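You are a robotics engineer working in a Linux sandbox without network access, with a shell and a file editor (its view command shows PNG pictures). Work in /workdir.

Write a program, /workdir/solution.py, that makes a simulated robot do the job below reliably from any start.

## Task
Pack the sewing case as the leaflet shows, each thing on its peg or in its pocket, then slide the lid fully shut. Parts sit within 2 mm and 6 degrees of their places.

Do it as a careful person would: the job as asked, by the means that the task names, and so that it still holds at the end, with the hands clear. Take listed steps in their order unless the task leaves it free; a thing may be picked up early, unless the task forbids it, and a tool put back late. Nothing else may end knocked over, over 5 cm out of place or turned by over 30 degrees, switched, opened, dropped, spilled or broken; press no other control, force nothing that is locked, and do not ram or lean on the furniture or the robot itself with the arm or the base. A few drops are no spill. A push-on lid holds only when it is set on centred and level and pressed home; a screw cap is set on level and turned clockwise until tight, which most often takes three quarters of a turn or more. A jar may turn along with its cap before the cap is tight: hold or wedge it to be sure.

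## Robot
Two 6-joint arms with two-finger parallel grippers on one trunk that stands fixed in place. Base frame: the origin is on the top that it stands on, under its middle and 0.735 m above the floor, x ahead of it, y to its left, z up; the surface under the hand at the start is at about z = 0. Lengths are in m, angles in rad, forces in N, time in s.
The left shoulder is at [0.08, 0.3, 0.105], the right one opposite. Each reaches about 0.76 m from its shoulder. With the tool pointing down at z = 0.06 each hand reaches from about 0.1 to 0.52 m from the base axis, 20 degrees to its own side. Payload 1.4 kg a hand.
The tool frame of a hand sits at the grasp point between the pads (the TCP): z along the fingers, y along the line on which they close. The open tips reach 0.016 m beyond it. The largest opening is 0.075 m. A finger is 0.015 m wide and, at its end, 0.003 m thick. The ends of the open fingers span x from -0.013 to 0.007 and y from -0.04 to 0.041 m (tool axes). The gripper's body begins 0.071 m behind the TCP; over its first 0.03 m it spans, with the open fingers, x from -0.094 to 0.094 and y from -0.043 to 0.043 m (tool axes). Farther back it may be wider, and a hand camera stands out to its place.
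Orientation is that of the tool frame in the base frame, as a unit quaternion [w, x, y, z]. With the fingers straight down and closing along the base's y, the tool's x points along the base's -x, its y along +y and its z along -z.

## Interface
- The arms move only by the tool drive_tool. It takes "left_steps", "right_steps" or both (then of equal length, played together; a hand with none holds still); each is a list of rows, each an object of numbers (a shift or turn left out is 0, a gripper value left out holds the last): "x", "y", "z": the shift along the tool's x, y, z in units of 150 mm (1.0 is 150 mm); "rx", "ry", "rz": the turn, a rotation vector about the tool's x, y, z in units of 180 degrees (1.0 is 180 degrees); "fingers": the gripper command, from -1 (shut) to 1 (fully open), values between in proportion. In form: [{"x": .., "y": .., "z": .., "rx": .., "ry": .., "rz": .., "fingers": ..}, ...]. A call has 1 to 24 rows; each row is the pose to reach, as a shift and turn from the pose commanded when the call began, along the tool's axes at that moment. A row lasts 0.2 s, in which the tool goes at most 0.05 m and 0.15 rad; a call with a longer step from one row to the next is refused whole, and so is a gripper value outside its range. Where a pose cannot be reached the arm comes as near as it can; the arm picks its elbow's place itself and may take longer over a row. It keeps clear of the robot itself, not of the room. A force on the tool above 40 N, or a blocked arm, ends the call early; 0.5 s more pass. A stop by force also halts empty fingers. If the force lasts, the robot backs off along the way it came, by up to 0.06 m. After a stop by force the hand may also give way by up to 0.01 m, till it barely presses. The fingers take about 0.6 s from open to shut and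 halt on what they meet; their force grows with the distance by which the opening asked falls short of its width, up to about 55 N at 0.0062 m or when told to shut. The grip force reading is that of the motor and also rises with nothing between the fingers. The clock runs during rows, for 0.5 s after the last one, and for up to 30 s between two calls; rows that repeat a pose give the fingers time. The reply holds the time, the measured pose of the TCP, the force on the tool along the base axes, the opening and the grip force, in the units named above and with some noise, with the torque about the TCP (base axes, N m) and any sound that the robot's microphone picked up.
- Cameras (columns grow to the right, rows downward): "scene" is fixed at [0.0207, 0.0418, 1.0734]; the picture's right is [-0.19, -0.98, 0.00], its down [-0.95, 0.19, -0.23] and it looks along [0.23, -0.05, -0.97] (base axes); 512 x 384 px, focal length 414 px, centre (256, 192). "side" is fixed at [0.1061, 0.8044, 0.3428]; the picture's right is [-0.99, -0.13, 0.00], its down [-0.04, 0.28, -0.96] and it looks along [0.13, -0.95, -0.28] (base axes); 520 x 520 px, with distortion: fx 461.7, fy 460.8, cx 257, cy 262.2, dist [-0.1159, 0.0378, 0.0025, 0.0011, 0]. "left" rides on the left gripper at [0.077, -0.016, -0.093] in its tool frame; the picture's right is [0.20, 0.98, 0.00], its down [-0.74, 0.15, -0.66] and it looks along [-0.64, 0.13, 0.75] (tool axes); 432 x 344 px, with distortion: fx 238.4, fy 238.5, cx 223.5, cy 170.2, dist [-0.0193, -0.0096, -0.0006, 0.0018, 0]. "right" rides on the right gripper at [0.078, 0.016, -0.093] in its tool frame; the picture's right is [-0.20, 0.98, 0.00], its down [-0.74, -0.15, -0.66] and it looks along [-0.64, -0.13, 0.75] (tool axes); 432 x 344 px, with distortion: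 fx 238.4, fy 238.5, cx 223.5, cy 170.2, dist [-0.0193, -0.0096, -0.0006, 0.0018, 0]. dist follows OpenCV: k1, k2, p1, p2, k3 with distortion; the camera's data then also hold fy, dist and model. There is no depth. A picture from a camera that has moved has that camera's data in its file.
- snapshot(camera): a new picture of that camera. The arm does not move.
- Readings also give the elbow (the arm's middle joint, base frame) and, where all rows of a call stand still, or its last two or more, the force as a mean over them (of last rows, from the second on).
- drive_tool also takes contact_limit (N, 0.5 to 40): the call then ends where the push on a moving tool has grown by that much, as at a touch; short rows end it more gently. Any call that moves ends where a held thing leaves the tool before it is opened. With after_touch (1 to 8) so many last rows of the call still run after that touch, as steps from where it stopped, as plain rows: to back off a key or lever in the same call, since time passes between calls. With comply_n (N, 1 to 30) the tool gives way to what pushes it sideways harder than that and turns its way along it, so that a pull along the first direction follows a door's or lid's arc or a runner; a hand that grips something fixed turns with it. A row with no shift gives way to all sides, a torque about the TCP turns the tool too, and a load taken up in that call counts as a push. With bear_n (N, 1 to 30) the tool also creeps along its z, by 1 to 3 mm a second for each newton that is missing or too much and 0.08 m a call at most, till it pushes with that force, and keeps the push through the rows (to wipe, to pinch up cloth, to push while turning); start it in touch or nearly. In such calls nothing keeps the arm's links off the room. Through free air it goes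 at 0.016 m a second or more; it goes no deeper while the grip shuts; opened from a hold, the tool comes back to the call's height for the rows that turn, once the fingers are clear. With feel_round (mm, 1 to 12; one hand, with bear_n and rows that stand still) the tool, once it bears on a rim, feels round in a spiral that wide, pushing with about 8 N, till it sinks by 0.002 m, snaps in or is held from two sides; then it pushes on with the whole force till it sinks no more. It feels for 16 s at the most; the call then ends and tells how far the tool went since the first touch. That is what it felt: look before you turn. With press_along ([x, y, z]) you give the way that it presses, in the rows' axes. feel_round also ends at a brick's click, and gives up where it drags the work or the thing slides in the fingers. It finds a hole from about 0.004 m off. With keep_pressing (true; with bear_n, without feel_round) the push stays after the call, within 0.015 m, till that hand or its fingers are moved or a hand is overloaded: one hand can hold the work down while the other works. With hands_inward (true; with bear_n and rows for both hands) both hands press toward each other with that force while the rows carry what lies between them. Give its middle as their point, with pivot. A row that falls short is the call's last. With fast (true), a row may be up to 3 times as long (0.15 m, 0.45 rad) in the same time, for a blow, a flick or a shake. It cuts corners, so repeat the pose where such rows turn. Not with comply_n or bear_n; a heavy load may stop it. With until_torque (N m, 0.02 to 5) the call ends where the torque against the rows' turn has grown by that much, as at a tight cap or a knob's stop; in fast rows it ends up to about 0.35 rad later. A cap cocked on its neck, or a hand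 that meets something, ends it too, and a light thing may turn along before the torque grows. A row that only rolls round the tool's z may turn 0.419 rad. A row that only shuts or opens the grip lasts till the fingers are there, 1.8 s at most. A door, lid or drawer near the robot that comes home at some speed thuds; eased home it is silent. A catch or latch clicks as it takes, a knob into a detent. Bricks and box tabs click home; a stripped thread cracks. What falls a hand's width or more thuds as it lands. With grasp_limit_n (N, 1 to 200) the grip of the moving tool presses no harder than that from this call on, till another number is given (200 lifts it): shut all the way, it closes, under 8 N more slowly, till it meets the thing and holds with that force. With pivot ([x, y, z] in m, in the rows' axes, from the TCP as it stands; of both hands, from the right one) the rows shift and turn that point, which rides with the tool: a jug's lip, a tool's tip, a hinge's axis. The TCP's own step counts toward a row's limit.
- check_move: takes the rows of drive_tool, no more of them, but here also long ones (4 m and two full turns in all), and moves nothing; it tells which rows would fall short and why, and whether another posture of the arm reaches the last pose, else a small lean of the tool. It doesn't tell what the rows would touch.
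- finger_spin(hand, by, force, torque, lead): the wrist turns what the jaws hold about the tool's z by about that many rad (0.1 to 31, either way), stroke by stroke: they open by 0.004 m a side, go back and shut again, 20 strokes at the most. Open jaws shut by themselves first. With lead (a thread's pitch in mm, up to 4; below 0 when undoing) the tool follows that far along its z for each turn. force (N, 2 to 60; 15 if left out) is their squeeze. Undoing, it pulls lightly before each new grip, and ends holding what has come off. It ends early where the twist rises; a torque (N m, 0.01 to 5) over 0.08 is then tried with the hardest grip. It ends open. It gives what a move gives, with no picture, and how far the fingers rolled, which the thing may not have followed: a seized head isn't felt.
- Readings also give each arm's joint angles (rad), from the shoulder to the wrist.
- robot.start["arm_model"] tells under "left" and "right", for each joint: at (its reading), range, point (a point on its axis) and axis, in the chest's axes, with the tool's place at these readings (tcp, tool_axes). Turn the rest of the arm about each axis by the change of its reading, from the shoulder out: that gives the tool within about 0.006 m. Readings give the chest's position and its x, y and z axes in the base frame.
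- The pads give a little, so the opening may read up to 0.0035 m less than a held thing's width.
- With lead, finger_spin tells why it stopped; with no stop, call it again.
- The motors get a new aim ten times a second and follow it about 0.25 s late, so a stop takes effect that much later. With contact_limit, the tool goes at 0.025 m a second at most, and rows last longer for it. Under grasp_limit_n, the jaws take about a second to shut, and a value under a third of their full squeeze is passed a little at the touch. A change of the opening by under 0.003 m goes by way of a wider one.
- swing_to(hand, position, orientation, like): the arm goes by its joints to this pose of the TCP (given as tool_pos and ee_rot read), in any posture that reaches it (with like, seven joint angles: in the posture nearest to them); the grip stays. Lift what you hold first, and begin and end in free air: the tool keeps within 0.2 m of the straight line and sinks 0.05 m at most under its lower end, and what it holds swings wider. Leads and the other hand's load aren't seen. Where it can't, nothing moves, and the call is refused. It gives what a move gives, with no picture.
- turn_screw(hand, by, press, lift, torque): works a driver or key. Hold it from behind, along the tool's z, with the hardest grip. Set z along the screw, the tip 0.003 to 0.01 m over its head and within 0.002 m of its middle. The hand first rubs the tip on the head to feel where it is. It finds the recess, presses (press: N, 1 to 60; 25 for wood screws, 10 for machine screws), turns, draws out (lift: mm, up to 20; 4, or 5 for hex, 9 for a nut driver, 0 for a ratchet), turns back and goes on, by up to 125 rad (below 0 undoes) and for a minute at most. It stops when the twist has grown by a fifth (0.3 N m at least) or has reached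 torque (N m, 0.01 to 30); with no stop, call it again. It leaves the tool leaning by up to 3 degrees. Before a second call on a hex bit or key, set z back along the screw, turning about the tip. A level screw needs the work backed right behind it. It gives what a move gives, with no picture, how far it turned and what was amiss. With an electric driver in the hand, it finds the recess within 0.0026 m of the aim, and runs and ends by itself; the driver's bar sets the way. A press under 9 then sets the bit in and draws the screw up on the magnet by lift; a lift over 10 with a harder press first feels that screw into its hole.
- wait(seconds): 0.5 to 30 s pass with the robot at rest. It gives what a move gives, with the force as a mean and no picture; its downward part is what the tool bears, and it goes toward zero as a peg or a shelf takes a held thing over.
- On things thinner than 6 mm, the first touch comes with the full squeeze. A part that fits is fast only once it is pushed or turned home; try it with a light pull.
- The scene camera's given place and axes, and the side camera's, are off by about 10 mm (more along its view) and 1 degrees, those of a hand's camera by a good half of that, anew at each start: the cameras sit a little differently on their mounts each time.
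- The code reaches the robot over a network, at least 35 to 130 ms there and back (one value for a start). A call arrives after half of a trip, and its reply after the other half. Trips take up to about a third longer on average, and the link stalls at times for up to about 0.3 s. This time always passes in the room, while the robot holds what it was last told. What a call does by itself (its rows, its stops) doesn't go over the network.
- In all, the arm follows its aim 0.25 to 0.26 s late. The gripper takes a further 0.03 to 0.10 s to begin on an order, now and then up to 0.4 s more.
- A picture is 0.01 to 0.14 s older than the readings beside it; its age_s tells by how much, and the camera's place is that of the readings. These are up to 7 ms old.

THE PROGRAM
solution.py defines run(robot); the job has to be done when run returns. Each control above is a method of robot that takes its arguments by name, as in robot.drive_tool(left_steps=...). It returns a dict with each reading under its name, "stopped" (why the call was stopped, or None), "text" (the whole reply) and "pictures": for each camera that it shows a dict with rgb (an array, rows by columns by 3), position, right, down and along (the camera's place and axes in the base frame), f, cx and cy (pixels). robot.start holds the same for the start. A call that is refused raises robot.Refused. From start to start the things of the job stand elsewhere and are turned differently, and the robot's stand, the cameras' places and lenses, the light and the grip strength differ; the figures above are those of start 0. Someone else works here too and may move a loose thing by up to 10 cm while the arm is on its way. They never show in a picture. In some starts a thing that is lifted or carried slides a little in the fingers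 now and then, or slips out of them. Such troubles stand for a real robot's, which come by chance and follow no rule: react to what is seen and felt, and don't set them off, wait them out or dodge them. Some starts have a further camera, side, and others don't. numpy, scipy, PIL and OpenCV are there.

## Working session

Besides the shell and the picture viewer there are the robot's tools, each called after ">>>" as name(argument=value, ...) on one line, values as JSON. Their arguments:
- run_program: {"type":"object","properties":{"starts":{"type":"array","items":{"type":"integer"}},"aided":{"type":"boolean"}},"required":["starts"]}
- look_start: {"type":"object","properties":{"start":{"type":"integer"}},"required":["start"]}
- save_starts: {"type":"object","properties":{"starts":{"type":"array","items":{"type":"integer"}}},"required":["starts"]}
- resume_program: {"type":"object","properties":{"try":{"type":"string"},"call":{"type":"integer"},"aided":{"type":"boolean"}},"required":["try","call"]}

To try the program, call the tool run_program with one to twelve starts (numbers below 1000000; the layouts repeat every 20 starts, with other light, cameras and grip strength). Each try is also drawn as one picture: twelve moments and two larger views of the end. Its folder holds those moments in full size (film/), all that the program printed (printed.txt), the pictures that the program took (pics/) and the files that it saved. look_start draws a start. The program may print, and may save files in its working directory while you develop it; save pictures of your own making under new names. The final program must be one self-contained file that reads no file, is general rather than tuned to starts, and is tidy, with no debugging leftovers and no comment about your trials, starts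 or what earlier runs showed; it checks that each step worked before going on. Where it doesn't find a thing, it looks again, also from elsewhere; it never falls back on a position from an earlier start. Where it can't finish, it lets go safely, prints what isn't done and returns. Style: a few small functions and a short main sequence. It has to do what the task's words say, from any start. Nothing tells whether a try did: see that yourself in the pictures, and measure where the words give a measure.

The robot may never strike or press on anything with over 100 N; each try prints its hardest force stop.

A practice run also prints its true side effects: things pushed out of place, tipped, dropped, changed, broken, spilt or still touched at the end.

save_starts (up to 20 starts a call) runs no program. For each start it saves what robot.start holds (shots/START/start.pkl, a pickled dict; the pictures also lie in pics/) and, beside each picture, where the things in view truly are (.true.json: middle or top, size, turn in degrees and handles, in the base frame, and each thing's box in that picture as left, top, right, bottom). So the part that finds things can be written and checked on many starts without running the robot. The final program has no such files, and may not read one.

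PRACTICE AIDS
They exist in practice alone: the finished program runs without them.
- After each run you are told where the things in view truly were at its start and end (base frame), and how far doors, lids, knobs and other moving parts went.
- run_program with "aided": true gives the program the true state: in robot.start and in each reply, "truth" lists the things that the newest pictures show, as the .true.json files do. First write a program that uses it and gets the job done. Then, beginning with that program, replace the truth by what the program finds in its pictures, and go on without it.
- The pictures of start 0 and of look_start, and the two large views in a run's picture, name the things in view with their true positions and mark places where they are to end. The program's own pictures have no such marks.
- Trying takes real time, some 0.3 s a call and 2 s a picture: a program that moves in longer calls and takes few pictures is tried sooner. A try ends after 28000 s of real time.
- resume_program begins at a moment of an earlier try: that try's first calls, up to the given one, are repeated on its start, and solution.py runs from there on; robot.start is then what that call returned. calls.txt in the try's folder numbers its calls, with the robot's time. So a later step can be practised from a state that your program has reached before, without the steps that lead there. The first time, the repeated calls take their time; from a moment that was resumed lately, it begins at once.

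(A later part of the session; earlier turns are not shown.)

```bash
cd /workdir && cat src/h_*.py src/i_*.py
```

```text
# ---------------------------------------------------------------- taking and putting down

DETOUR = 5.0    # the cost of setting a part down to take it anew


def placing_costs(bench, arm, part, hold):
    poses = placings(part, bench.poses[CASE], hold)
    return awkwardness(arm, poses, width_between_pads(part, hold) + NARROW, bench.obstacles(part), 35 * MM)


def lean_costs(bench, part):
    """What it costs each arm to put a part into the case, for each lean of the grip."""
    holds = inv(grips(part, np.eye(4))[:, 0])
    return {arm: np.array([placing_costs(bench, arm, part, hold).min() for hold in holds]) + 3 * (LEANS - 0.1) ** 2
            for arm in bench.arms}


def part_prospects(bench, part, ways):
    """The cost of what follows each way of taking a part, for each arm."""
    if is_toppled(part, bench.poses[part]):
        slant = np.arccos(-ways[..., 2, 2]) / DEG
        return {arm: np.where(slant < 62, (slant - 50) / 3, 15 + abs(slant - 90) / 10) for arm in bench.arms}
    direct = lean_costs(bench, part)
    detour = np.min(list(direct.values())) + DETOUR + 3 * LEANS ** 2
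    return {arm: np.minimum(direct[arm], detour)[:, None] for arm in bench.arms}


def levelled(pose):
    """The pose without a tilt that is too small to be believed."""
    axis = pose[:3, np.abs(pose[2, :3]).argmax()]
    error = between(axis * np.sign(axis[2]), Z)
    return frame(pose[:3, 3], rot(error * (norm(error) < 6 * DEG)) @ pose[:3, :3])


def choose_grip(bench, thing, prospects):
    """The arm, tool pose and opening with which to take a thing."""
    pose = levelled(bench.poses[thing])
    if thing.is_round and thing is not LID and not is_toppled(thing, pose):
        pose = frame(pose[:3, 3], rot(between(Z, pose[:3, 2])))
    later, options = prospects(bench, thing, grips(thing, pose)), []
    for (extra, spare, cant, twist), arm in product(STYLES if thing in PARTS else STYLES[:1], bench.arms):
        poses = pose @ grips(thing, pose, cant, twist)
        opening = width_between_pads(thing, inv(poses[0, 0]) @ pose) + spare * MM
        if opening < FULL_OPENING:
            cost = extra + later[arm] + awkwardness(arm, poses, opening, bench.obstacles(thing), 25 * MM)
            cost -= (arm in bench.busy) * (norm(poses - raised(arm.aim, -HOVER), axis=(2, 3)) < 0.2)
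            options += [(cost[index], arm, poses[index], opening) for index in zip(*np.nonzero(cost < np.inf))]
    for _, arm, tool, opening in sorted(options, key=first)[:60]:
        bench.clear_for(arm)
        if arm.can_travel(raised(tool, -4 * MM)):
            return arm, tool, opening
    raise Trouble(f"no hand can take the {thing.name}")


def reach_for(bench, thing, prospects):
    """Look at a thing from just above it and bring the open fingers close; returns the arm and its goal."""
    bench.calibrate()
    watcher = None
    for _ in range(6):
        arm, tool, opening = choose_grip(bench, thing, prospects)
        if arm is watcher and apart(tool, arm.pose) < 25 * MM and norm(rotvec(inv(tool) @ arm.pose)) < 25 * DEG:
            arm.follow([arm.chain.eased(raised(tool, HOVER))], opening)
            arm.glide(raised(tool, 20 * MM), 0.1)
            arm.settle(raised(tool, 18 * MM), 2 * MM)
            return arm, tool
        arm.travel(raised(tool, HOVER), FULL_OPENING)
        view, watcher = arm.look(), arm
        for other, pose in bench.poses.items():
            if other is not thing and (other is CASE or distance(tool[:3, 3], boxes(other, pose)) < 0.07):
                bench.recognise(view, other)
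        if not bench.recognise(view, thing):
            bench.locate(thing)
            watcher = None
    raise Trouble(f"the {thing.name} does not stay where it was seen")


def take(bench, thing, prospects):
    """Grip a thing; returns the arm."""
    arm, tool = reach_for(bench, thing, prospects)
    arm.settle(tool, MM)
    opening, hold = arm.opening, inv(arm.pose) @ levelled(bench.poses[thing])
    arm.grip(0, 20 if thing in PARTS else 45)
    if abs(arm.opening + MM - width_between_pads(thing, hold)) > 4.5 * MM:
        arm.grip(opening)
        arm.travel(raised(tool, HOVER))
        raise Trouble(f"the fingers missed the {thing.name}")
    arm.load, arm.hold = thing, squared(thing, hold) if thing in PARTS else hold
    return arm


def watch_load(bench, arm):
    """Take a picture and measure the held thing in it."""
    view = arm.look()
    score, hold = refine_held(view, arm.load, arm.pose, arm.hold, bench.others(arm.load))
    if score < TRACKED or arm.opening < width_between_pads(arm.load, hold) - 6 * MM:
        raise Trouble(f"the {arm.load.name} is not properly in the fingers")
    arm.hold, bench.poses[arm.load] = hold, arm.pose @ hold
    return view


def watch_load_and_case(bench, arm):
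    if not bench.recognise(watch_load(bench, arm), CASE):
        raise Trouble("the case is not where it was")


def let_go(bench, arm):
    """Ease off, open a little and draw the fingers up."""
    bench.poses[arm.load], arm.load = arm.pose @ arm.hold, None
    arm.follow([arm.pose])
    arm.grip(arm.opening + NARROW + MM)
    arm.glide(arm.chain.eased(raised(arm.pose, 25 * MM)))


def resting_places(bench, part):
    """Free, even places on the table, and for each heading the cost of packing the part from there."""
    spots, radius = TABLE[25:220:12, 60:-60:12].reshape(-1, 3), norm(part.corners[:, :2], axis=1).max()
    inside = np.minimum(spots[:, :2] - bench.mat[0], bench.mat[1] - spots[:, :2]).min(1)
    spots = spots + np.outer(inside > 0, Z * MAT_TOP)
    room = distance(spots + Z * 8 * MM, bench.obstacles(part)) - radius
    keep = (room > 12 * MM) & (np.abs(inside) > radius + 8 * MM)
    spots, extra = spots[keep], 8 * np.exp(-room[keep] / 0.02) + 4 * np.exp((radius - np.abs(inside[keep])) / 0.01)
    poses = np.array([[frame(Z * 0.06, pointing(yaw, lean)) for yaw in ALL_ROUND] for lean in LEANS])
    poses = np.array([frame(spot) @ poses for spot in spots])
    costs = []
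    for arm, later in lean_costs(bench, part).items():
        cramped = 20 * np.exp((0.15 - norm(spots - arm.chain.base, axis=1)) / 0.03)
        strain = 10 * np.exp(-arm.chain.margin(poses).clip(-0.2) / 0.04)
        costs.append((later[:, None] + strain).min(1) + cramped[:, None])
    costs = np.min(costs, axis=0)
    for shift in range(len(ALL_ROUND)) if part.is_round else [len(ALL_ROUND) // 2]:
        costs = np.minimum(costs, np.roll(costs, shift, axis=1))
    return spots, costs + extra[:, None]


def choose_rest(bench, arm):
    """The tool pose that stands the held part where it can be taken well."""
    part = arm.load
    spots, later = resting_places(bench, part)
    corners, poses, costs = part.corners, [], []
    for lean, yaw in product(np.arange(-44, 45, 2) * DEG, ALL_ROUND):
        pose = frame(axes=pointing(yaw, lean)) @ arm.hold
        slant = tilt(pose) / DEG
        if slant < 3 + 20 * (abs(lean) > 30 * DEG) or abs(slant - 90) < 1.5:
            poses.append([frame(spot - [*pose[:2, 3], apply(pose, corners)[:, 2].min()], pointing(yaw, lean))
                          for spot in spots])
            costs.append(later[:, round(heading(pose[:3, 0]) / ALL_ROUND[1])] + slant / 4)
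    poses, costs = np.reshape(poses, (-1, 4, 4)), np.ravel(costs)
    costs += 100 * (arm.chain.margin(raised(poses, 25 * MM)) < 0.03) + 3 * apart(poses, arm.pose)
    costs += 20 * part.corners.max() * norm(poses - arm.pose, axis=(1, 2))
    best = np.argsort(costs)[:3000]
    costs = costs[best] + awkwardness(arm, poses[best], arm.opening + NARROW, bench.obstacles(part), 25 * MM)
    if not np.isfinite(costs).any():
        raise Trouble(f"there is no room to set the {part.name} down")
    return poses[best[costs.argmin()]]


def set_aside(bench, arm):
    tool = choose_rest(bench, arm)
    arm.travel(raised(tool, 20 * MM))
    arm.settle(raised(tool, 8 * MM), 3 * MM)
    arm.glide(raised(tool, -4 * MM), 0.02)
    let_go(bench, arm)


# ---------------------------------------------------------------- packing

def is_seated(bench, view, thing):
    """Whether a picture shows the thing sitting in its place."""
    if not bench.recognise(view, CASE):
        return False
    seat = seats(thing, bench.poses[CASE])[0]
    score, pose = measure(view, thing, seat, square(0, 1), (0.7, 0.7, 3, 5, 5, 2), bench.others(thing))
    error = inv(seat) @ pose
    return score > TRACKED and norm(error[:3, 3]) < 2 * MM and tilt(error) < 6 * DEG


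def lower_in(arm, goal, stroke):
    """Lower the held part into its place, unless it catches on the way; returns whether it went home."""
    arm.settle(raised(goal, stroke + 2 * MM), 0.6 * MM)
    arm.glide(raised(goal, stroke - 8 * MM), 0.02)
    if arm.pose[2, 3] - goal[2, 3] > stroke - 2.5 * MM:
        return False
    below = raised(arm.pose, goal[2, 3] - arm.pose[2, 3])
    arm.glide(raised(below, -7 * MM), 0.02)
    return arm.pose[2, 3] - goal[2, 3] < 1.8 * MM


def bring_over(bench, arm):
    """Carry the held part over its place; returns which of its seats to use, or None if the grip suits none."""
    part, choice = arm.load, None
    for _ in range(5):
        costs = placing_costs(bench, arm, part, arm.hold)
        if not costs.min() < np.min(list(lean_costs(bench, part).values())) + DETOUR + 2:
            return None
        goals = placings(part, bench.poses[CASE], arm.hold)
        if choice is not None and costs[choice] < costs.min() + 1 and apart(goals[choice], arm.pose) < 25 * MM:
            return choice
        choice = costs.argmin()
        arm.travel(raised(goals[choice], TRAVEL_HEIGHT - goals[choice][2, 3]))
        watch_load_and_case(bench, arm)
    raise Trouble("the case does not stay where it was seen")


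def insert(bench, arm, choice):
    """Aim the held part by eye and lower it; where it catches, aim a little to one side."""
    part = arm.load
    goal = placings(part, bench.poses[CASE], arm.hold)[choice]
    arm.follow([arm.chain.eased(raised(goal, arm.aim[2, 3] - goal[2, 3]))])
    arm.glide(arm.chain.eased(raised(goal, 35 * MM)), 0.1)
    for attempt in range(14):
        arm.settle(raised(goal, (part.stroke + 5) * MM), 2 * MM)
        watch_load_and_case(bench, arm)
        goal = placings(part, bench.poses[CASE], arm.hold)[choice]
        if apart(goal, arm.pose) > 15 * MM or arm.chain.margin(goal) < 0.01:
            raise Trouble(f"the {part.name} is not over its place")
        aside = frame(rot(Z * 2.4 * attempt) @ X * 0.55 * MM * attempt ** 0.5)
        if apart(goal, arm.pose) < 4 * MM and lower_in(arm, aside @ goal, part.stroke * MM):
            return let_go(bench, arm)
    raise Trouble(f"the {part.name} does not go in")


def pack(bench, part):
    """One go at packing a part; returns whether it is then seen in its place."""
    if apart(bench.poses[part], seats(part, bench.poses[CASE])[0]) < 4 * MM:
        if is_seated(bench, bench.look_at(bench.poses[part][:3, 3]), part):
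            return True
    arm = take(bench, part, part_prospects)
    choice = None if is_toppled(part, bench.poses[part]) else bring_over(bench, arm)
    if choice is None:
        arm.travel(raised(arm.pose, max(0, 0.07 - arm.pose[2, 3])))
        watch_load(bench, arm)
        set_aside(bench, arm)
        return False
    insert(bench, arm, choice)
    arm.travel(raised(arm.pose, TRAVEL_HEIGHT - arm.pose[2, 3]))
    return is_seated(bench, arm.look(), part)


# ---------------------------------------------------------------- the lid

ENTRY = 206 * MM    # this far out, the lid's front edge lies on the open end of the grooves
GUIDED = 184 * MM   # from here on, the grooves hold the lid
OVERRUN = 24 * MM   # takes up the play between the open fingers and the give of the arm
LIFT = 25 * MM
# The lid dips a front corner between the grooves, bears against that side, lies down and moves in:
# its shift from the entry in mm, and its roll and pitch in degrees.
ENTERING = np.array([(0, -7, 21, -4, -2), (0, -7, 5, -4, -2), (0, 11, 5, -4, -2), (0, 11, -3, 1, -2),
                     (-9, 4, -1, 0.5, -2), (-26, 0, -1, 0, -2), (-42, 0, -2, 0, 0), (-60, 0, -2, 0, 1)])


def lid_pose(case, lid, shift=(0, 0, 0), spin=(0, 0, 0)):
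    """The lid's pose shifted and turned from shut, along the case's axes, whichever way round is nearer."""
    return case @ frame(mm(*LID.seat) + shift, rot(spin)) @ turn(Z * np.pi * (case[:3, 0] @ lid[:3, 0] < 0))


def lid_gap(bench):
    """How far the lid stands open in its grooves; infinite if it is not in them."""
    lid = inv(bench.poses[CASE]) @ bench.poses[LID]
    out, aside, above = lid[:3, 3] - mm(*LID.seat)
    inside = -8 * MM < out < GUIDED and max(abs(aside), abs(above)) < 7 * MM and abs(lid[0, 0]) > np.cos(5 * DEG)
    return out if inside else np.inf


def roomy_pose(bench):
    """The case as it stands if the lid has room to enter, else turned and drawn in until it has."""
    case = levelled(bench.poses[CASE])
    rim = lattice(np.linspace(-0.111, 0.111, 7), np.linspace(-0.079, 0.079, 5), [-0.015])
    inward = X * (np.mean(bench.mat, axis=0)[0] + 0.01 - case[0, 3])
    for share in (0, 0.5, 0.8, 1):
        swivel = share * wrap(heading(-Y) - heading(case[:3, 0]))
        pose = frame(case[:3, 3] + inward * (share > 0), rot(Z * swivel) @ case[:3, :3])
        if distance(apply(lid_pose(pose, pose, X * ENTRY), rim), bench.fixtures()).min() > (15 + 60 * share) * MM:
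            break
    return pose


def path_costs(bench, poses, ways, style):
    """For each arm and each way of holding a thing, the cost of taking it through these poses."""
    return {arm: style + sum(awkwardness(arm, pose @ ways, 25 * MM, bench.fixtures(), LIFT) for pose in poses)
            for arm in bench.arms}


def case_path(bench):
    begin, end = levelled(bench.poses[CASE]), roomy_pose(bench)
    return [blend(frame(end[:3, 3], begin[:3, :3]), end, share) for share in (0, 0.5, 1)]


def case_prospects(bench, _, ways):
    return path_costs(bench, case_path(bench), ways, 5 * LEANS[:, None] ** 2)


def entry_prospects(bench, _, ways):
    """Prefer grips in which the camera sees the case past the fingers."""
    case, lid = levelled(bench.poses[CASE]), levelled(bench.poses[LID])
    path = [lid_pose(case, lid, X * (ENTRY + shift)) for shift in mm(0, ENTERING[-1, 0])]
    facing = heading(-(inv(case) @ path[0] @ ways)[..., :3, 0])
    style = 10 * (np.abs(facing) - 130 * DEG) ** 2 + 8 * LEANS[:, None] ** 2
    return path_costs(bench, path + [raised(lid, path[0][2, 3] - lid[2, 3])], ways, style)


def push_prospects(bench, _, ways):
    """A pad must face the way that the lid slides."""
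    style = 200 * ways[..., 1, 1] ** 2 + 8 * LEANS[:, None] ** 2
    return path_costs(bench, [lid_pose(levelled(bench.poses[CASE]), bench.poses[LID], -X * OVERRUN)], ways, style)


def turn_case(bench):
    """Slide the case round by its wall."""
    arm = take(bench, CASE, case_prospects)
    for pose in case_path(bench):
        arm.glide(pose @ arm.hold, 0.04)
    let_go(bench, arm)
    bench.locate(CASE)


def holding_lid(bench, arm, shift, spin=(0, 0, 0)):
    return lid_pose(bench.poses[CASE], bench.poses[LID], shift, spin) @ inv(arm.hold)


def carry_lid(bench, arm):
    """Lift the lid level, turn it where it has room, and hold it over the open end of the grooves."""
    goal = holding_lid(bench, arm, [ENTRY, 0, LIFT])
    begin = raised(arm.pose, goal[2, 3] - arm.pose[2, 3])
    middle = np.r_[np.mean(bench.mat, axis=0)[0], (begin + goal)[1:3, 3] / 2]
    arm.glide(begin, 0.1)
    arm.follow([arm.chain.eased(frame(middle, pose[:3, :3])) for pose in (begin, goal)] + [goal])
    watch_load_and_case(bench, arm)


def entering(bench, arm, side):
    """Tool poses that lead the lid into the grooves by way of one side or the other."""
    stages = np.transpose([np.interp(np.arange(43) / 6, range(len(ENTERING)), column) for column in ENTERING.T])
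    return [holding_lid(bench, arm, X * ENTRY + mm(x, side * y, z), (X * side * roll + Y * pitch) * DEG)
            for x, y, z, roll, pitch in stages]


def start_lid(bench):
    """Take the lid by its knob and lead it in until the grooves hold it."""
    arm = take(bench, LID, entry_prospects)
    carry_lid(bench, arm)
    for side in (1, 1, -1, -1) * 2:
        arm.settle(entering(bench, arm, side)[0], 3 * MM)
        watch_load_and_case(bench, arm)
        poses = entering(bench, arm, side)
        if apart(arm.pose, poses[0]) < 8 * MM:
            arm.follow(poses)
            watch_load_and_case(bench, arm)
            if lid_gap(bench) < GUIDED:
                return let_go(bench, arm)
            arm.follow([holding_lid(bench, arm, [ENTRY, 0, 6 * MM])])
    raise Trouble("the lid does not enter its grooves")


def push_lid(bench):
    """Push the knob along with one finger, since a gripped lid would wedge, and ease it home."""
    arm, tool = reach_for(bench, LID, push_prospects)
    gap, along = lid_gap(bench), -levelled(bench.poses[CASE])[:3, 0]
    if np.isinf(gap):
        raise Trouble("the lid is not in its grooves")
    tool = raised(tool, 4 * MM) @ frame(mm(4, 0, 0))
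    arm.settle(tool, 2 * MM)
    for way, speed in ((gap, 0.05), (gap + OVERRUN, 0.015), (gap, 0.05)):
        arm.glide(frame(along * way) @ tool, speed)


def shut(bench, lid):
    """One go at shutting the lid; returns whether it is then seen shut."""
    if np.isinf(lid_gap(bench)):
        if not np.allclose(roomy_pose(bench), levelled(bench.poses[CASE])):
            turn_case(bench)
            return False
        start_lid(bench)
    push_lid(bench)
    view = bench.look_at(apply(bench.poses[CASE], mm(60, 0, 50)), 0.04)
    return bench.track(view, CASE) and bench.track(view, lid) and lid_gap(bench) < 1.5 * MM


# ---------------------------------------------------------------- the job

def empty_hands(bench):
    """Put down whatever is still held."""
    for arm in bench.arms:
        if arm.load is CASE or arm.load is LID and lid_gap(bench) < GUIDED:
            let_go(bench, arm)
        elif arm.load and arm.opening > 8 * MM:
            set_aside(bench, arm)
        elif arm.load:
            bench.poses[arm.load], arm.load = arm.pose @ arm.hold, None


def persist(bench, step, thing):
    """Repeat a step until it has worked; after a mishap, put things down and look again first."""
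    mishap = False
    for _ in range(10):
        try:
            if mishap:
                empty_hands(bench)
                bench.locate(CASE)
                bench.locate(thing)
            mishap = False
            if step(bench, thing):
                return
        except (Trouble, bench.robot.Refused) as trouble:
            print("Trying again:", trouble)
            mishap = True
    raise Lost(f"the {thing.name} would not go into its place")


def run(robot):
    bench = Bench(robot)
    try:
        bench.survey()
        for part in PARTS:
            persist(bench, pack, part)
            bench.note_packed(part)
        persist(bench, shut, LID)
    except (Trouble, Lost, robot.Refused) as trouble:
        missing = [thing.name for thing in (*PARTS, LID) if thing not in bench.packed]
        print(f"Stopped because {trouble}. Not in place: {', '.join(missing)}.")
    try:
        empty_hands(bench)
        bench.clear_for(None)
    except (Trouble, robot.Refused) as trouble:
        print("The hands could not be cleared:", trouble)
```

```bash
cd /workdir && cat src/e_*.py src/f_*.py src/g_*.py
```

```text
# ---------------------------------------------------------------- the arms

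JOINTS = [0, 1, 3, 4, 5, 6]
NIMBLE = [1, 3, 4]                                  # shoulder and wrist: they make the finest steps
DEAD_BAND = np.array([5, 14, 9, 9, 8, 8]) * 0.001   # how far friction lets each joint lag, in rad
DOWN = np.diag([-1.0, 1.0, -1.0])
FULL_OPENING = 0.075
TRAVEL_HEIGHT = 0.112


def pointing(yaw, lean=0.0):
    """Tool axes with the fingers down, the camera facing yaw, and the tips leaning that way."""
    return rot(Z * yaw) @ rot(-Y * lean) @ DOWN


def spaced(corners):
    """Poses a row's length apart on straight lines through the corners, and a rest at the end."""
    steps = inv(corners[:-1]) @ np.array(corners[1:])
    lengths = np.maximum(norm(steps[:, :3, 3], axis=1) / 0.04, norm(rotvec(steps), axis=1) / 0.13) + 1e-9
    run = np.r_[0, lengths.cumsum()]
    marks = np.interp(np.linspace(0, run[-1], int(run[-1]) + 2)[1:-1], run, range(len(run)))
    return [blend(corners[int(mark)], corners[int(mark) + 1], mark % 1) for mark in marks] + [corners[-1]] * 2


class Chain:
    """An arm's kinematics: a turret, three joints in one plane, a sideways joint and a roll."""

    def __init__(self, model, chest):
        self.rest, self.limits = np.array(model["at"])[JOINTS], np.array(model["range"])[JOINTS].T
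        self.points, self.axes = np.array(model["point"])[JOINTS] + chest, unit(np.array(model["axis"])[JOINTS])
        self.tool = frame(np.add(model["tcp"], chest), rot(rotvec(np.array(model["tool_axes"]).T)))
        wrist = self.points[4] + self.axes[4] * (self.axes[4] @ (self.points[5] - self.points[4]))
        self.wrist, self.base = apply(inv(self.tool), wrist), self.points[0] * [1, 1, 0]
        self.links = norm(np.diff([*self.points[1:4], wrist], axis=0), axis=1)
        self.signs = np.sign((self.axes * [Z, Y, Y, Y, self.tool[:3, 0], self.tool[:3, 2]]).sum(1))
        self.zero = self.rest - self.signs * self.posture(self.tool)
        self.error = np.zeros(6)    # how far each joint truly is from its reading

    def bearing(self, position):
        return heading(position - self.base)

    def forward(self, angles):
        """The tool's pose, and how its place changes with each joint."""
        pose, points, axes = np.eye(4), [], []
        for point, axis, angle in zip(self.points, self.axes, angles + self.error - self.rest):
            points.append(apply(pose, point))
            axes.append(pose[:3, :3] @ axis)
            swing = rot(axis * angle)
            pose = pose @ frame(point - swing @ point, swing)
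        pose = pose @ self.tool
        return pose, np.cross(axes, pose[:3, 3] - points).T

    def within_limits(self, angles, margin):
        return self.forward(np.clip(angles, self.limits[0] + margin, self.limits[1] - margin))[0]

    def posture(self, poses):
        x, y, z = np.moveaxis(poses[..., :3, :3], -1, 0)
        wrist = poses[..., :3, :3] @ self.wrist + poses[..., :3, 3] - self.base
        out = unit(wrist * [1, 1, 0])
        side, (upper, fore, last) = np.cross(Z, out), self.links
        pitch = np.arctan2(-z[..., 2], (z * out).sum(-1))
        far = (wrist * out).sum(-1) - norm((self.points[1] - self.base)[:2]) - last * np.cos(pitch)
        high = wrist[..., 2] - self.points[1, 2] + last * np.sin(pitch)
        elbow = np.arccos(np.clip((far ** 2 + high ** 2 - upper ** 2 - fore ** 2) / (2 * upper * fore), -1, 1))
        shoulder = np.arctan2(-high, far) - np.arctan2(fore * np.sin(elbow), upper + fore * np.cos(elbow))
        return np.stack([heading(out), shoulder, elbow, pitch - shoulder - elbow, -np.arcsin((z * side).sum(-1)),
                         np.arctan2((x * side).sum(-1), (y * side).sum(-1))], -1)

    def angles(self, poses):
        return self.zero + self.signs * self.posture(poses) - self.error

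    def true(self, reading):
        return self.forward(self.angles(reading) + self.error)[0]

    def reading(self, pose):
        return self.forward(self.angles(pose) - self.error)[0]

    def margin(self, poses):
        """The least distance of a joint from its end at these poses; below 0 they are out of reach."""
        angles = self.angles(poses)
        return np.minimum(angles - self.limits[0] - [0, 0, 0.3, 0, 0, 0], self.limits[1] - angles).min(-1)

    def eased(self, pose):
        """The pose with the tool leaning outward just enough for the arm to reach it."""
        across = rot(Z * self.bearing(pose[:3, 3])) @ -Y
        trials = np.array([frame(pose[:3, 3], rot(across * lean * DEG) @ pose[:3, :3]) for lean in range(0, 80, 2)])
        trials = trials[self.margin(trials) > 0.025]
        if not len(trials):
            raise Trouble("a pose is out of reach")
        return trials[0]


class Arm:
    """One arm with its gripper and camera."""

    def __init__(self, robot, name):
        self.robot, self.name, self.reply = robot, name, robot.start
        self.chain = Chain(robot.start["arm_model"][name], robot.start["chest position"])
        self.gains = white_balance(robot.start["pictures"][name])
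        self.mount = camera_mount(robot.start["pictures"][name], self.gains, self.pose, self.opening)
        self.load, self.hold = None, None   # the thing in the fingers and its pose in the tool frame
        self.resync()

    @property
    def reading(self):
        axes = Rotation.from_quat(np.roll(self.reply[self.name + "_ee_rot"], -1)).as_matrix()
        return frame(self.reply[self.name + "_tool_pos"], axes)

    @property
    def pose(self):
        return self.chain.true(self.reading)

    @property
    def aim(self):
        return self.chain.true(self.order)

    @property
    def opening(self):
        return self.reply[self.name + "_grip_width"]

    def look(self):
        picture = self.robot.snapshot(camera=self.name)["pictures"][self.name]
        return View(picture, self.gains, self.pose @ self.mount[1], [(gripper(self.opening), self.pose)])

    def resync(self):
        """Order a known pose, since rows count from the ordered one."""
        self.order = self.chain.reading(self.chain.within_limits(self.chain.angles(self.pose), 0.03))
        try:
            self.reply = self.robot.swing_to(
                hand=self.name, position=self.order[:3, 3].tolist(),
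                orientation=np.roll(Rotation.from_matrix(self.order[:3, :3]).as_quat(), 1).tolist())
        except self.robot.Refused:
            self.order = self.reading

    def rows(self, poses, opening=None):
        steps = inv(self.order) @ np.array([self.chain.reading(pose) for pose in poses])
        values = np.c_[steps[:, :3, 3] / 0.15, rotvec(steps) / np.pi]
        if opening is not None:
            values = np.c_[values, np.full(len(steps), min(1, 2 * opening / FULL_OPENING - 1))]
        keys = ("x", "y", "z", "rx", "ry", "rz", "fingers")
        return {self.name + "_steps": [dict(zip(keys, row)) for row in values.round(7).tolist()]}

    def can_travel(self, goal):
        try:
            return "fall short" not in self.robot.check_move(**self.rows(sum(self.route(goal), [])[1:]))["text"]
        except (self.robot.Refused, Trouble):
            return False

    def play(self, poses, opening=None, **options):
        """Drive through the poses, one a row."""
        for begin in range(0, len(poses), 24):
            batch = poses[begin:begin + 24]
            self.reply = self.robot.drive_tool(**self.rows(batch, opening), **options)
            self.order = self.chain.reading(batch[-1])
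            reason = self.reply["stopped"] or "out of reach" in self.reply["text"] and "out of reach"
            if reason:
                self.resync()
                raise Trouble(f"the {self.name} arm stopped: {reason}")

    def follow(self, corners, opening=None):
        """Drive along straight lines through the corners, each of which takes at least a row."""
        poses = [pose for pair in zip([self.aim] + corners, corners) for pose in spaced(pair)[:-1]]
        self.play(poses + poses[-1:], opening)

    def route(self, goal):
        """Three lists of corners: up, over everything on the table, and down to the goal."""
        chain, legs = self.chain, []
        for end in (self.aim, goal):
            rise, out = max(0, TRAVEL_HEIGHT - end[2, 3]), (end[:3, 3] - chain.base) * [1, 1, 0]
            shifts = [Z * rise * share for share in (0, 0.33, 0.67, 1)]
            shifts.append(Z * rise + unit(out) * max(0, 0.18 - norm(out)))
            legs.append([chain.eased(frame(shift) @ end) for shift in shifts])
        tops = np.array([leg[-1] for leg in legs])
        across = [chain.forward(angles)[0] for angles in np.linspace(*chain.angles(tops), 12)]
        across = [chain.eased(raised(pose, z - pose[2, 3])) for pose, z in zip(across, np.linspace(*tops[:, 2, 3], 12))]
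        return [[self.aim] + legs[0][1:4], legs[0][3:] + across[1:-1] + legs[1][:2:-1], legs[1][3::-1]]

    def travel(self, goal, opening=None):
        self.play([pose for leg in self.route(goal) for pose in spaced(leg)], opening)

    def glide(self, goal, speed=0.05):
        """Go straight from where the tool is, leading each joint by the lag of its friction."""
        begin = self.pose
        count = int(norm(goal[:3, 3] - begin[:3, 3]) / (0.2 * speed)) + 2
        angles = self.chain.angles(np.array([blend(begin, goal, share) for share in np.linspace(0, 1, count)]))
        lead = 0.8 * DEAD_BAND * np.tanh(np.diff(angles, axis=0) * count / 0.004)
        self.follow([self.chain.within_limits(row, 0.004) for row in angles[1:] + lead])

    def settle(self, goal, tolerance):
        """Bring the tool to a pose near by, ending with small steps of the nimble joints."""
        lead = 0.8 * DEAD_BAND
        for attempt in range(9):
            miss, twist = goal[:3, 3] - self.pose[:3, 3], norm(rotvec(inv(goal) @ self.pose))
            if attempt < 2 and (norm(miss) > 3.5 * MM or twist > DEG):
                self.glide(goal)
            elif norm(miss * [1, 1, 0.4]) > tolerance:
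                angles, change = self.chain.angles(self.pose), np.zeros(6)
                change[NIMBLE] = np.linalg.solve(self.chain.forward(angles)[1][:, NIMBLE], miss).clip(-0.02, 0.02)
                self.follow([self.chain.within_limits(angles + change + lead * np.tanh(change / 0.001), 0.004)])
                left = (angles + change - self.chain.angles(self.pose)) * np.tanh(change / 0.002)
                lead = np.clip(lead + 0.7 * left, 0.2 * DEAD_BAND, 2 * DEAD_BAND)
            else:
                return

    def grip(self, opening, force=200):
        self.play([self.aim] * 6, opening, grasp_limit_n=force)


# ---------------------------------------------------------------- choosing grips

PINCH = mm(0, 0, 9)     # the middle of the pads' ends in the tool frame
HOVER = 55 * MM
NARROW = 6 * MM         # how much wider than a thing the fingers open to let go
LEANS = np.array([0, 10, 20, 30, 38, -10, -20, -30, -38]) * DEG
ALL_ROUND = np.arange(0, 360, 15) * DEG
# The plain grip and those for tight spots: cost, spare opening in mm, sideways cant and twist in degrees.
STYLES = [(0, 16, 0, 0), (2, 8, 0, 0), (5, 9, 13, 0), (5, 9, -13, 0), (7, 12, 0, 90), (9, 9, 24, 0), (9, 9, -24, 0)]


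def hand_spheres(opening):
    """Middles and radii of balls that outline the fingers, the gripper's body, camera and wrist."""
    sections = [[np.interp(-z, -FINGER[:, 0], column) for column in FINGER.T] for z in np.linspace(14.4, -50, 12)]
    fingers = [(x, side * (opening / MM / 2 + y), z) for z, x0, x1, y0, y1 in sections
               for x, y in ((x0, y0), (x0, y1), (x1, y0), (x1, y1), ((x0 + x1) / 2, y1)) for side in (1, -1)]
    groups = [(fingers, 1), (lattice(np.linspace(-84, 0, 7), np.linspace(-36, 36, 6), [-76]), 10),
              (lattice([72, 86], np.linspace(-30, 30, 5), [-89]), 10), (lattice([96], [-26, 0, 26], [-108]), 14),
              (lattice([-44], [0], [-120, -160, -200]), 42)]
    return (np.vstack([np.reshape(points, (-1, 3)) for points, _ in groups]) * MM,
            np.concatenate([np.full(np.size(points) // 3, radius) for points, radius in groups]) * MM)


def boxes(thing, pose):
    """A thing as obstacles: (pose, half size, radius of the upright edges)."""
    if thing in PARTS:
        return [(pose, thing.half, thing.half[0] * thing.is_round)]
    spans = [(solid.corners.min(0), solid.corners.max(0)) for solid in thing.solids
             if NAMES[solid.material] in ("walnut", "pine", "lid")]
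    return [(pose @ frame((low + high) / 2), (high - low) / 2, 0) for low, high in spans]


def distance(points, obstacles):
    """How far points are from the nearest obstacle."""
    least, flat = np.full(points.size // 3, 1.0), np.float32(points.reshape(-1, 3))
    for pose, half, radius in obstacles:
        x, y, z = (np.abs(apply(np.float32(inv(pose)), flat)) - np.float32(half - [radius, radius, 0])).T
        side = np.hypot(x.clip(0), y.clip(0)) + np.maximum(x, y).clip(None, 0) - radius
        least = np.minimum(least, np.hypot(side.clip(0), z.clip(0)) + np.maximum(side, z).clip(None, 0))
    return least.reshape(points.shape[:-1])


def awkwardness(arm, poses, opening, obstacles, rise):
    """A cost for each tool pose, from which the tool must also rise; infinite if it cannot be had."""
    margin = np.minimum(arm.chain.margin(poses), arm.chain.margin(raised(poses, rise)))
    cost, usable = np.full(margin.shape, np.inf), margin > 0.02
    points, radii = hand_spheres(opening)
    points = points @ poses[usable][:, :3, :3].transpose(0, 2, 1) + poses[usable][:, None, :3, 3]
    gaps = np.minimum(distance(points, obstacles), points[..., 2] + 5 * MM) - radii
    gap = (gaps - 2 * MM * (radii > MM)).min(1, initial=1)
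    roll = arm.chain.angles(poses[usable])[:, 5]
    cost[usable] = np.where(gap > -MM, 6 * np.exp(-gap / (3 * MM)), np.inf)
    cost[usable] += 3 * np.exp(-margin[usable] / 0.05) + 0.1 * roll ** 2
    return cost


def is_toppled(thing, pose):
    return len(thing.rests) > 1 and tilt(pose) > 50 * DEG


def grips(thing, pose, cant=0, twist=0):
    """Ways to take a thing where it lies: tool poses in its frame, a row for each lean."""
    up, pinch = pose[2, :3], mm(*thing.pinch)
    if is_toppled(thing, pose):
        up = unit(up * [1, 1, 0]) if thing.is_round else np.round(up * 0.7)
        stance, yaws = np.array([Z, np.cross(up, Z), up]).T, (0, np.pi)
        pinch = Z * max(0, 12 * MM - norm(thing.half * up))
    else:
        stance, yaws = np.eye(3), ALL_ROUND if thing.is_round else (0, np.pi)
    canted = frame(mm(0, 0, 5), rot(X * cant * DEG)) @ frame(mm(0, 0, 2 * bool(cant) - 5) - PINCH)
    return np.array([[frame(axes=stance) @ frame(pinch, pointing(yaw + twist * DEG, lean)) @ canted
                      for yaw in yaws] for lean in LEANS])


def width_between_pads(thing, hold):
    return 2 * thing.half[np.abs(hold[1, :3]).argmax()]


def seats(thing, case):
    """All poses in which a thing counts as in its place."""
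    yaws = ALL_ROUND if thing.is_round and thing is not LID else (0, np.pi)
    return np.array([case @ frame(mm(*thing.seat), rot(Z * yaw)) for yaw in yaws])


def placings(part, case, hold):
    """Tool poses that put a held part into its place, or as deep as the fingertips allow."""
    poses = seats(part, case) @ inv(hold)
    tips = (poses @ [[-0.006, 0.007], [0, 0], [0.015, 0.015], [1, 1]])[:, 2].min(1)
    poses[:, 2, 3] += (apply(case, mm(*part.seat[:2], 13.8))[2] - tips).clip(0)
    return poses


# ---------------------------------------------------------------- keeping track of the table

def footprint(thing, pose):
    """The table's cells that a thing covers."""
    low, high = thing.corners.min(0), thing.corners.max(0)
    local = apply(inv(pose), TABLE + Z * apply(pose, (low + high) / 2)[2])
    return ((local > low) & (local < high)).all(-1)


def viewpoints(point, extra):
    """Tool poses whose camera sees a point below the fingertips, and a cost for each."""
    poses, costs = [], []
    for depth, lean, yaw in product(mm(85, 130, 180, 240) + extra, np.arange(-20, 51, 10) * DEG, ALL_ROUND[::2]):
        pose = frame(point, pointing(yaw, lean)) @ frame([0.52 * depth - 0.03, 0, -depth])
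        poses.append(raised(pose, max(0, 0.1 - pose[2, 3])))
        costs.append(20 * depth + 4 * lean ** 2)
    return np.array(poses), np.array(costs)


class Bench:
    """The two arms, and where things were last seen."""

    def __init__(self, robot):
        self.robot, self.poses = robot, {}
        self.arms = [Arm(robot, "left"), Arm(robot, "right")]
        self.busy = list(self.arms)
        self.gains, self.scene_error = white_balance(robot.start["pictures"]["scene"]), np.zeros(3)
        self.mat, self.packed, self.sightings = None, [], []
        self.models = {thing: thing for thing in (CASE, LID, *PARTS)}

    def clear_for(self, user=None):
        """Fold away each arm but this one."""
        for arm in self.busy:
            if arm is not user:
                bearing = np.copysign(45 * DEG, arm.chain.base[1])
                arm.travel(frame(arm.chain.base + rot(Z * bearing) @ mm(150, 0, 118), pointing(bearing, 15 * DEG)))
        self.busy = [user] if user else []

    def scene(self, picture):
        return View({**picture, "position": picture["position"] - self.scene_error}, self.gains)

    def overview(self):
        self.clear_for(None)
        return self.robot.snapshot(camera="scene")["pictures"]["scene"]

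    def fixtures(self):
        """The camera's pole, the leaflet behind the mat, the wall beside it, and the arms' bases."""
        near, far = self.mat
        leaflet = frame([far[0] + 0.025, (near[1] + far[1]) / 2 - 0.02, 0], rot(Y * 25 * DEG)) @ frame(mm(50, 0, 0))
        found = [(np.eye(4), mm(50, 50, 400), 50 * MM), (leaflet, mm(50, 280, 300), 0),
                 (frame(Y * (near[1] - 0.35)), mm(900, 100, 900), 0)]
        return found + [(frame(arm.chain.base), mm(radius, radius, height), radius * MM)
                        for arm in self.arms for radius, height in ((76, 84), (35, 150))]

    def known(self):
        return {**self.poses, **{part: seats(part, self.poses[CASE])[0] for part in self.packed}}

    def obstacles(self, ignored=None):
        return self.fixtures() + [box for thing, pose in self.known().items() if thing is not ignored
                                  for box in boxes(thing, pose)]

    def others(self, ignored):
        return [(self.models[thing].solids, pose) for thing, pose in self.poses.items() if thing is not ignored]

    def vacant(self, wanted):
        """The cells in front of the leaflet on which no other thing is known to lie."""
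        cells = TABLE[..., 0] < self.mat[1][0] + 0.03
        for thing, pose in self.poses.items():
            if wanted not in (thing, CASE):
                cells &= ~footprint(thing, pose)
        return cells

    def note(self, thing, pose, view):
        self.poses[thing] = pose
        if thing is CASE and visible_share(view, CASE, pose, []) > 0.35:
            arm = self.busy[0]
            self.sightings.append((arm.chain, arm.reading, inv(arm.pose) @ pose))

    def note_packed(self, part):
        """From now on the part counts as a piece of the case."""
        solids = [Solid(NAMES[solid.material], solid.corners / MM + part.seat) for solid in part.solids]
        self.models[CASE] = replace(CASE, solids=self.models[CASE].solids + solids)
        self.packed.append(part)
        del self.poses[part]

    def track(self, view, thing, least=TRACKED):
        """Measure a thing about where it was last seen."""
        model, others = self.models[thing], self.others(thing)
        if visible_share(view, model, self.poses[thing], []) < (0.5 if thing in PARTS else 0.15):
            return False
        score, pose = refine(view, model, self.poses[thing], 20 * MM, others)
        if score > least:
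            self.note(thing, pose, view)
        return score > least

    def spot(self, view, thing):
        """Search the nearer part of a hand's picture for a thing."""
        near = norm(TABLE - view.pose[:3, 3], axis=-1) < (0.33 if thing in PARTS else 0.45)
        others = self.others(thing)
        found = [search(view, self.models[thing], near & self.vacant(thing), others)]
        if thing is not CASE and found[0][0] < SURE:
            floor = self.poses[CASE][2, 3] + (50 if thing is LID else 14) * MM
            cells = self.vacant(CASE) if thing is LID else footprint(CASE, self.poses[CASE])
            found.append(search(view, thing, near & cells, others * (thing is not LID), floor))
        score, pose = max(found, key=first)
        if score > FOUND:
            self.note(thing, pose, view)
        return score > FOUND

    def recognise(self, view, thing):
        """Measure a thing that should be in a picture, though it may have been moved."""
        return thing not in PARTS and self.track(view, thing, SURE) or self.spot(view, thing) or self.track(view, thing)

    def look_at(self, point, extra=0.0, arms=None):
        """Take a hand's picture of a point on the table."""
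        poses, costs = viewpoints(point, extra)
        options = []
        for arm in arms or self.arms:
            eyes = (poses @ arm.mount[1])[:, :3, 3]
            sight = point + unit(eyes - point)[:, None] * np.arange(0.03, 0.12, 0.005)[:, None]
            hidden = distance(sight, boxes(CASE, self.poses[CASE])).min(1) < 5 * MM
            cost = costs + 5 * hidden + awkwardness(arm, poses, FULL_OPENING, self.fixtures(), 10 * MM)
            options += [(cost[k] - 0.5 * (arm in self.busy), arm, poses[k]) for k in np.flatnonzero(cost < np.inf)]
        for _, arm, pose in sorted(options, key=first)[:8]:
            self.clear_for(arm)
            if arm.can_travel(pose):
                arm.travel(pose, FULL_OPENING)
                return arm.look()
        raise Trouble("no hand can look there")

    def hints(self, thing, picture):
        """Where a picture of the scene camera suggests that a thing is."""
        mark, places = ("china", (0, 0, 6), 16) if thing.name == "thimble" else thing.mark, []
        for _, pose in candidates(self.scene(picture), thing, self.vacant(thing), mark=mark):
            if all(norm(pose[:3, 3] - place) > 0.06 for place in places):
                places.append(np.r_[pose[:2, 3], 20 * MM])
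        return places[:2]

    def places_to_look(self, thing, picture):
        if thing in self.poses:
            yield np.r_[self.poses[thing][:2, 3], 20 * MM]
        yield from self.hints(thing, picture or self.overview())
        yield raised(self.poses[CASE], 20 * MM)[:3, 3]
        yield from (mm(x, y, 15) for x in (240, 420, 140) for y in (-400, 400, 200, 0, -200))

    def locate(self, thing, picture=None, arms=None):
        """Find a thing with the hand cameras; things not yet found are noted on the way."""
        for point in self.places_to_look(thing, picture):
            try:
                view = self.look_at(point, 0.02 if thing in PARTS else 0.07, arms)
            except Trouble:
                continue
            if self.recognise(view, CASE) and thing is CASE:
                return
            wanted = [other for other in (LID, *PARTS[::-1]) if other is thing or other not in self.known()]
            if thing in [other for other in wanted if self.spot(view, other)]:
                return
        raise Lost(f"the {thing.name} is nowhere to be seen")

    def calibrate(self):
        """Learn the joints' errors from the case, which stands level and mostly stays put between looks."""
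        chains, readings, seen = map(np.array, zip(*self.sightings[-30:]))
        cases = np.array([chain.true(reading) for chain, reading in zip(chains, readings)]) @ seen
        stayed = (apart(cases[1:], cases[:-1]) < 25 * MM) & (norm(np.diff(cases[:, :2, 0], axis=0), axis=1) < 8 * DEG)

        def misfit(errors):
            self.arms[0].chain.error, self.arms[1].chain.error = errors.reshape(2, 6) * DEG
            tools = np.array([chain.true(reading) for chain, reading in zip(chains, readings)])
            cases = tools @ seen
            moves = np.diff(cases, axis=0)[stayed]
            terms = [errors / 2.5, (tools - readings)[:, :3, 3] / (5 * MM * len(tools) ** 0.5),
                     cases[:, :2, 2] / (0.5 * DEG), (cases[:, 2, 3] - MAT_TOP) / (3 * MM),
                     moves[:, :2, 0] / (0.7 * DEG), moves[:, :2, 3] / (4 * MM)]
            return np.concatenate(terms, axis=None)

        misfit(least_squares(misfit, np.zeros(12), loss="soft_l1", f_scale=2, ftol=1e-3).x)
        self.poses[CASE] = chains[-1].true(readings[-1]) @ seen[-1]

    def survey(self):
        """Find the mat and the case from above, then everything with the hands."""
        picture = self.overview()
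        self.mat = mat_bounds(self.scene(picture))
        score, rough = search(self.scene(picture), CASE, self.vacant(CASE))
        self.poses[CASE] = rough if score else frame([*np.mean(self.mat, axis=0), MAT_TOP])
        for arm in self.arms:
            self.locate(CASE, picture, [arm])
        self.calibrate()
        if score and apart(rough, self.poses[CASE]) < 0.07:
            self.scene_error = (rough - self.poses[CASE])[:3, 3] * [1, 1, 0]
            self.mat = mat_bounds(self.scene(picture))
        places = {thing: self.hints(thing, picture) + [np.zeros(3)] for thing in (LID, *PARTS)}
        for thing in sorted(places, key=lambda thing: places[thing][0][1] + (thing.name == "thimble")):
            if thing not in self.poses:
                self.locate(thing, picture)
```

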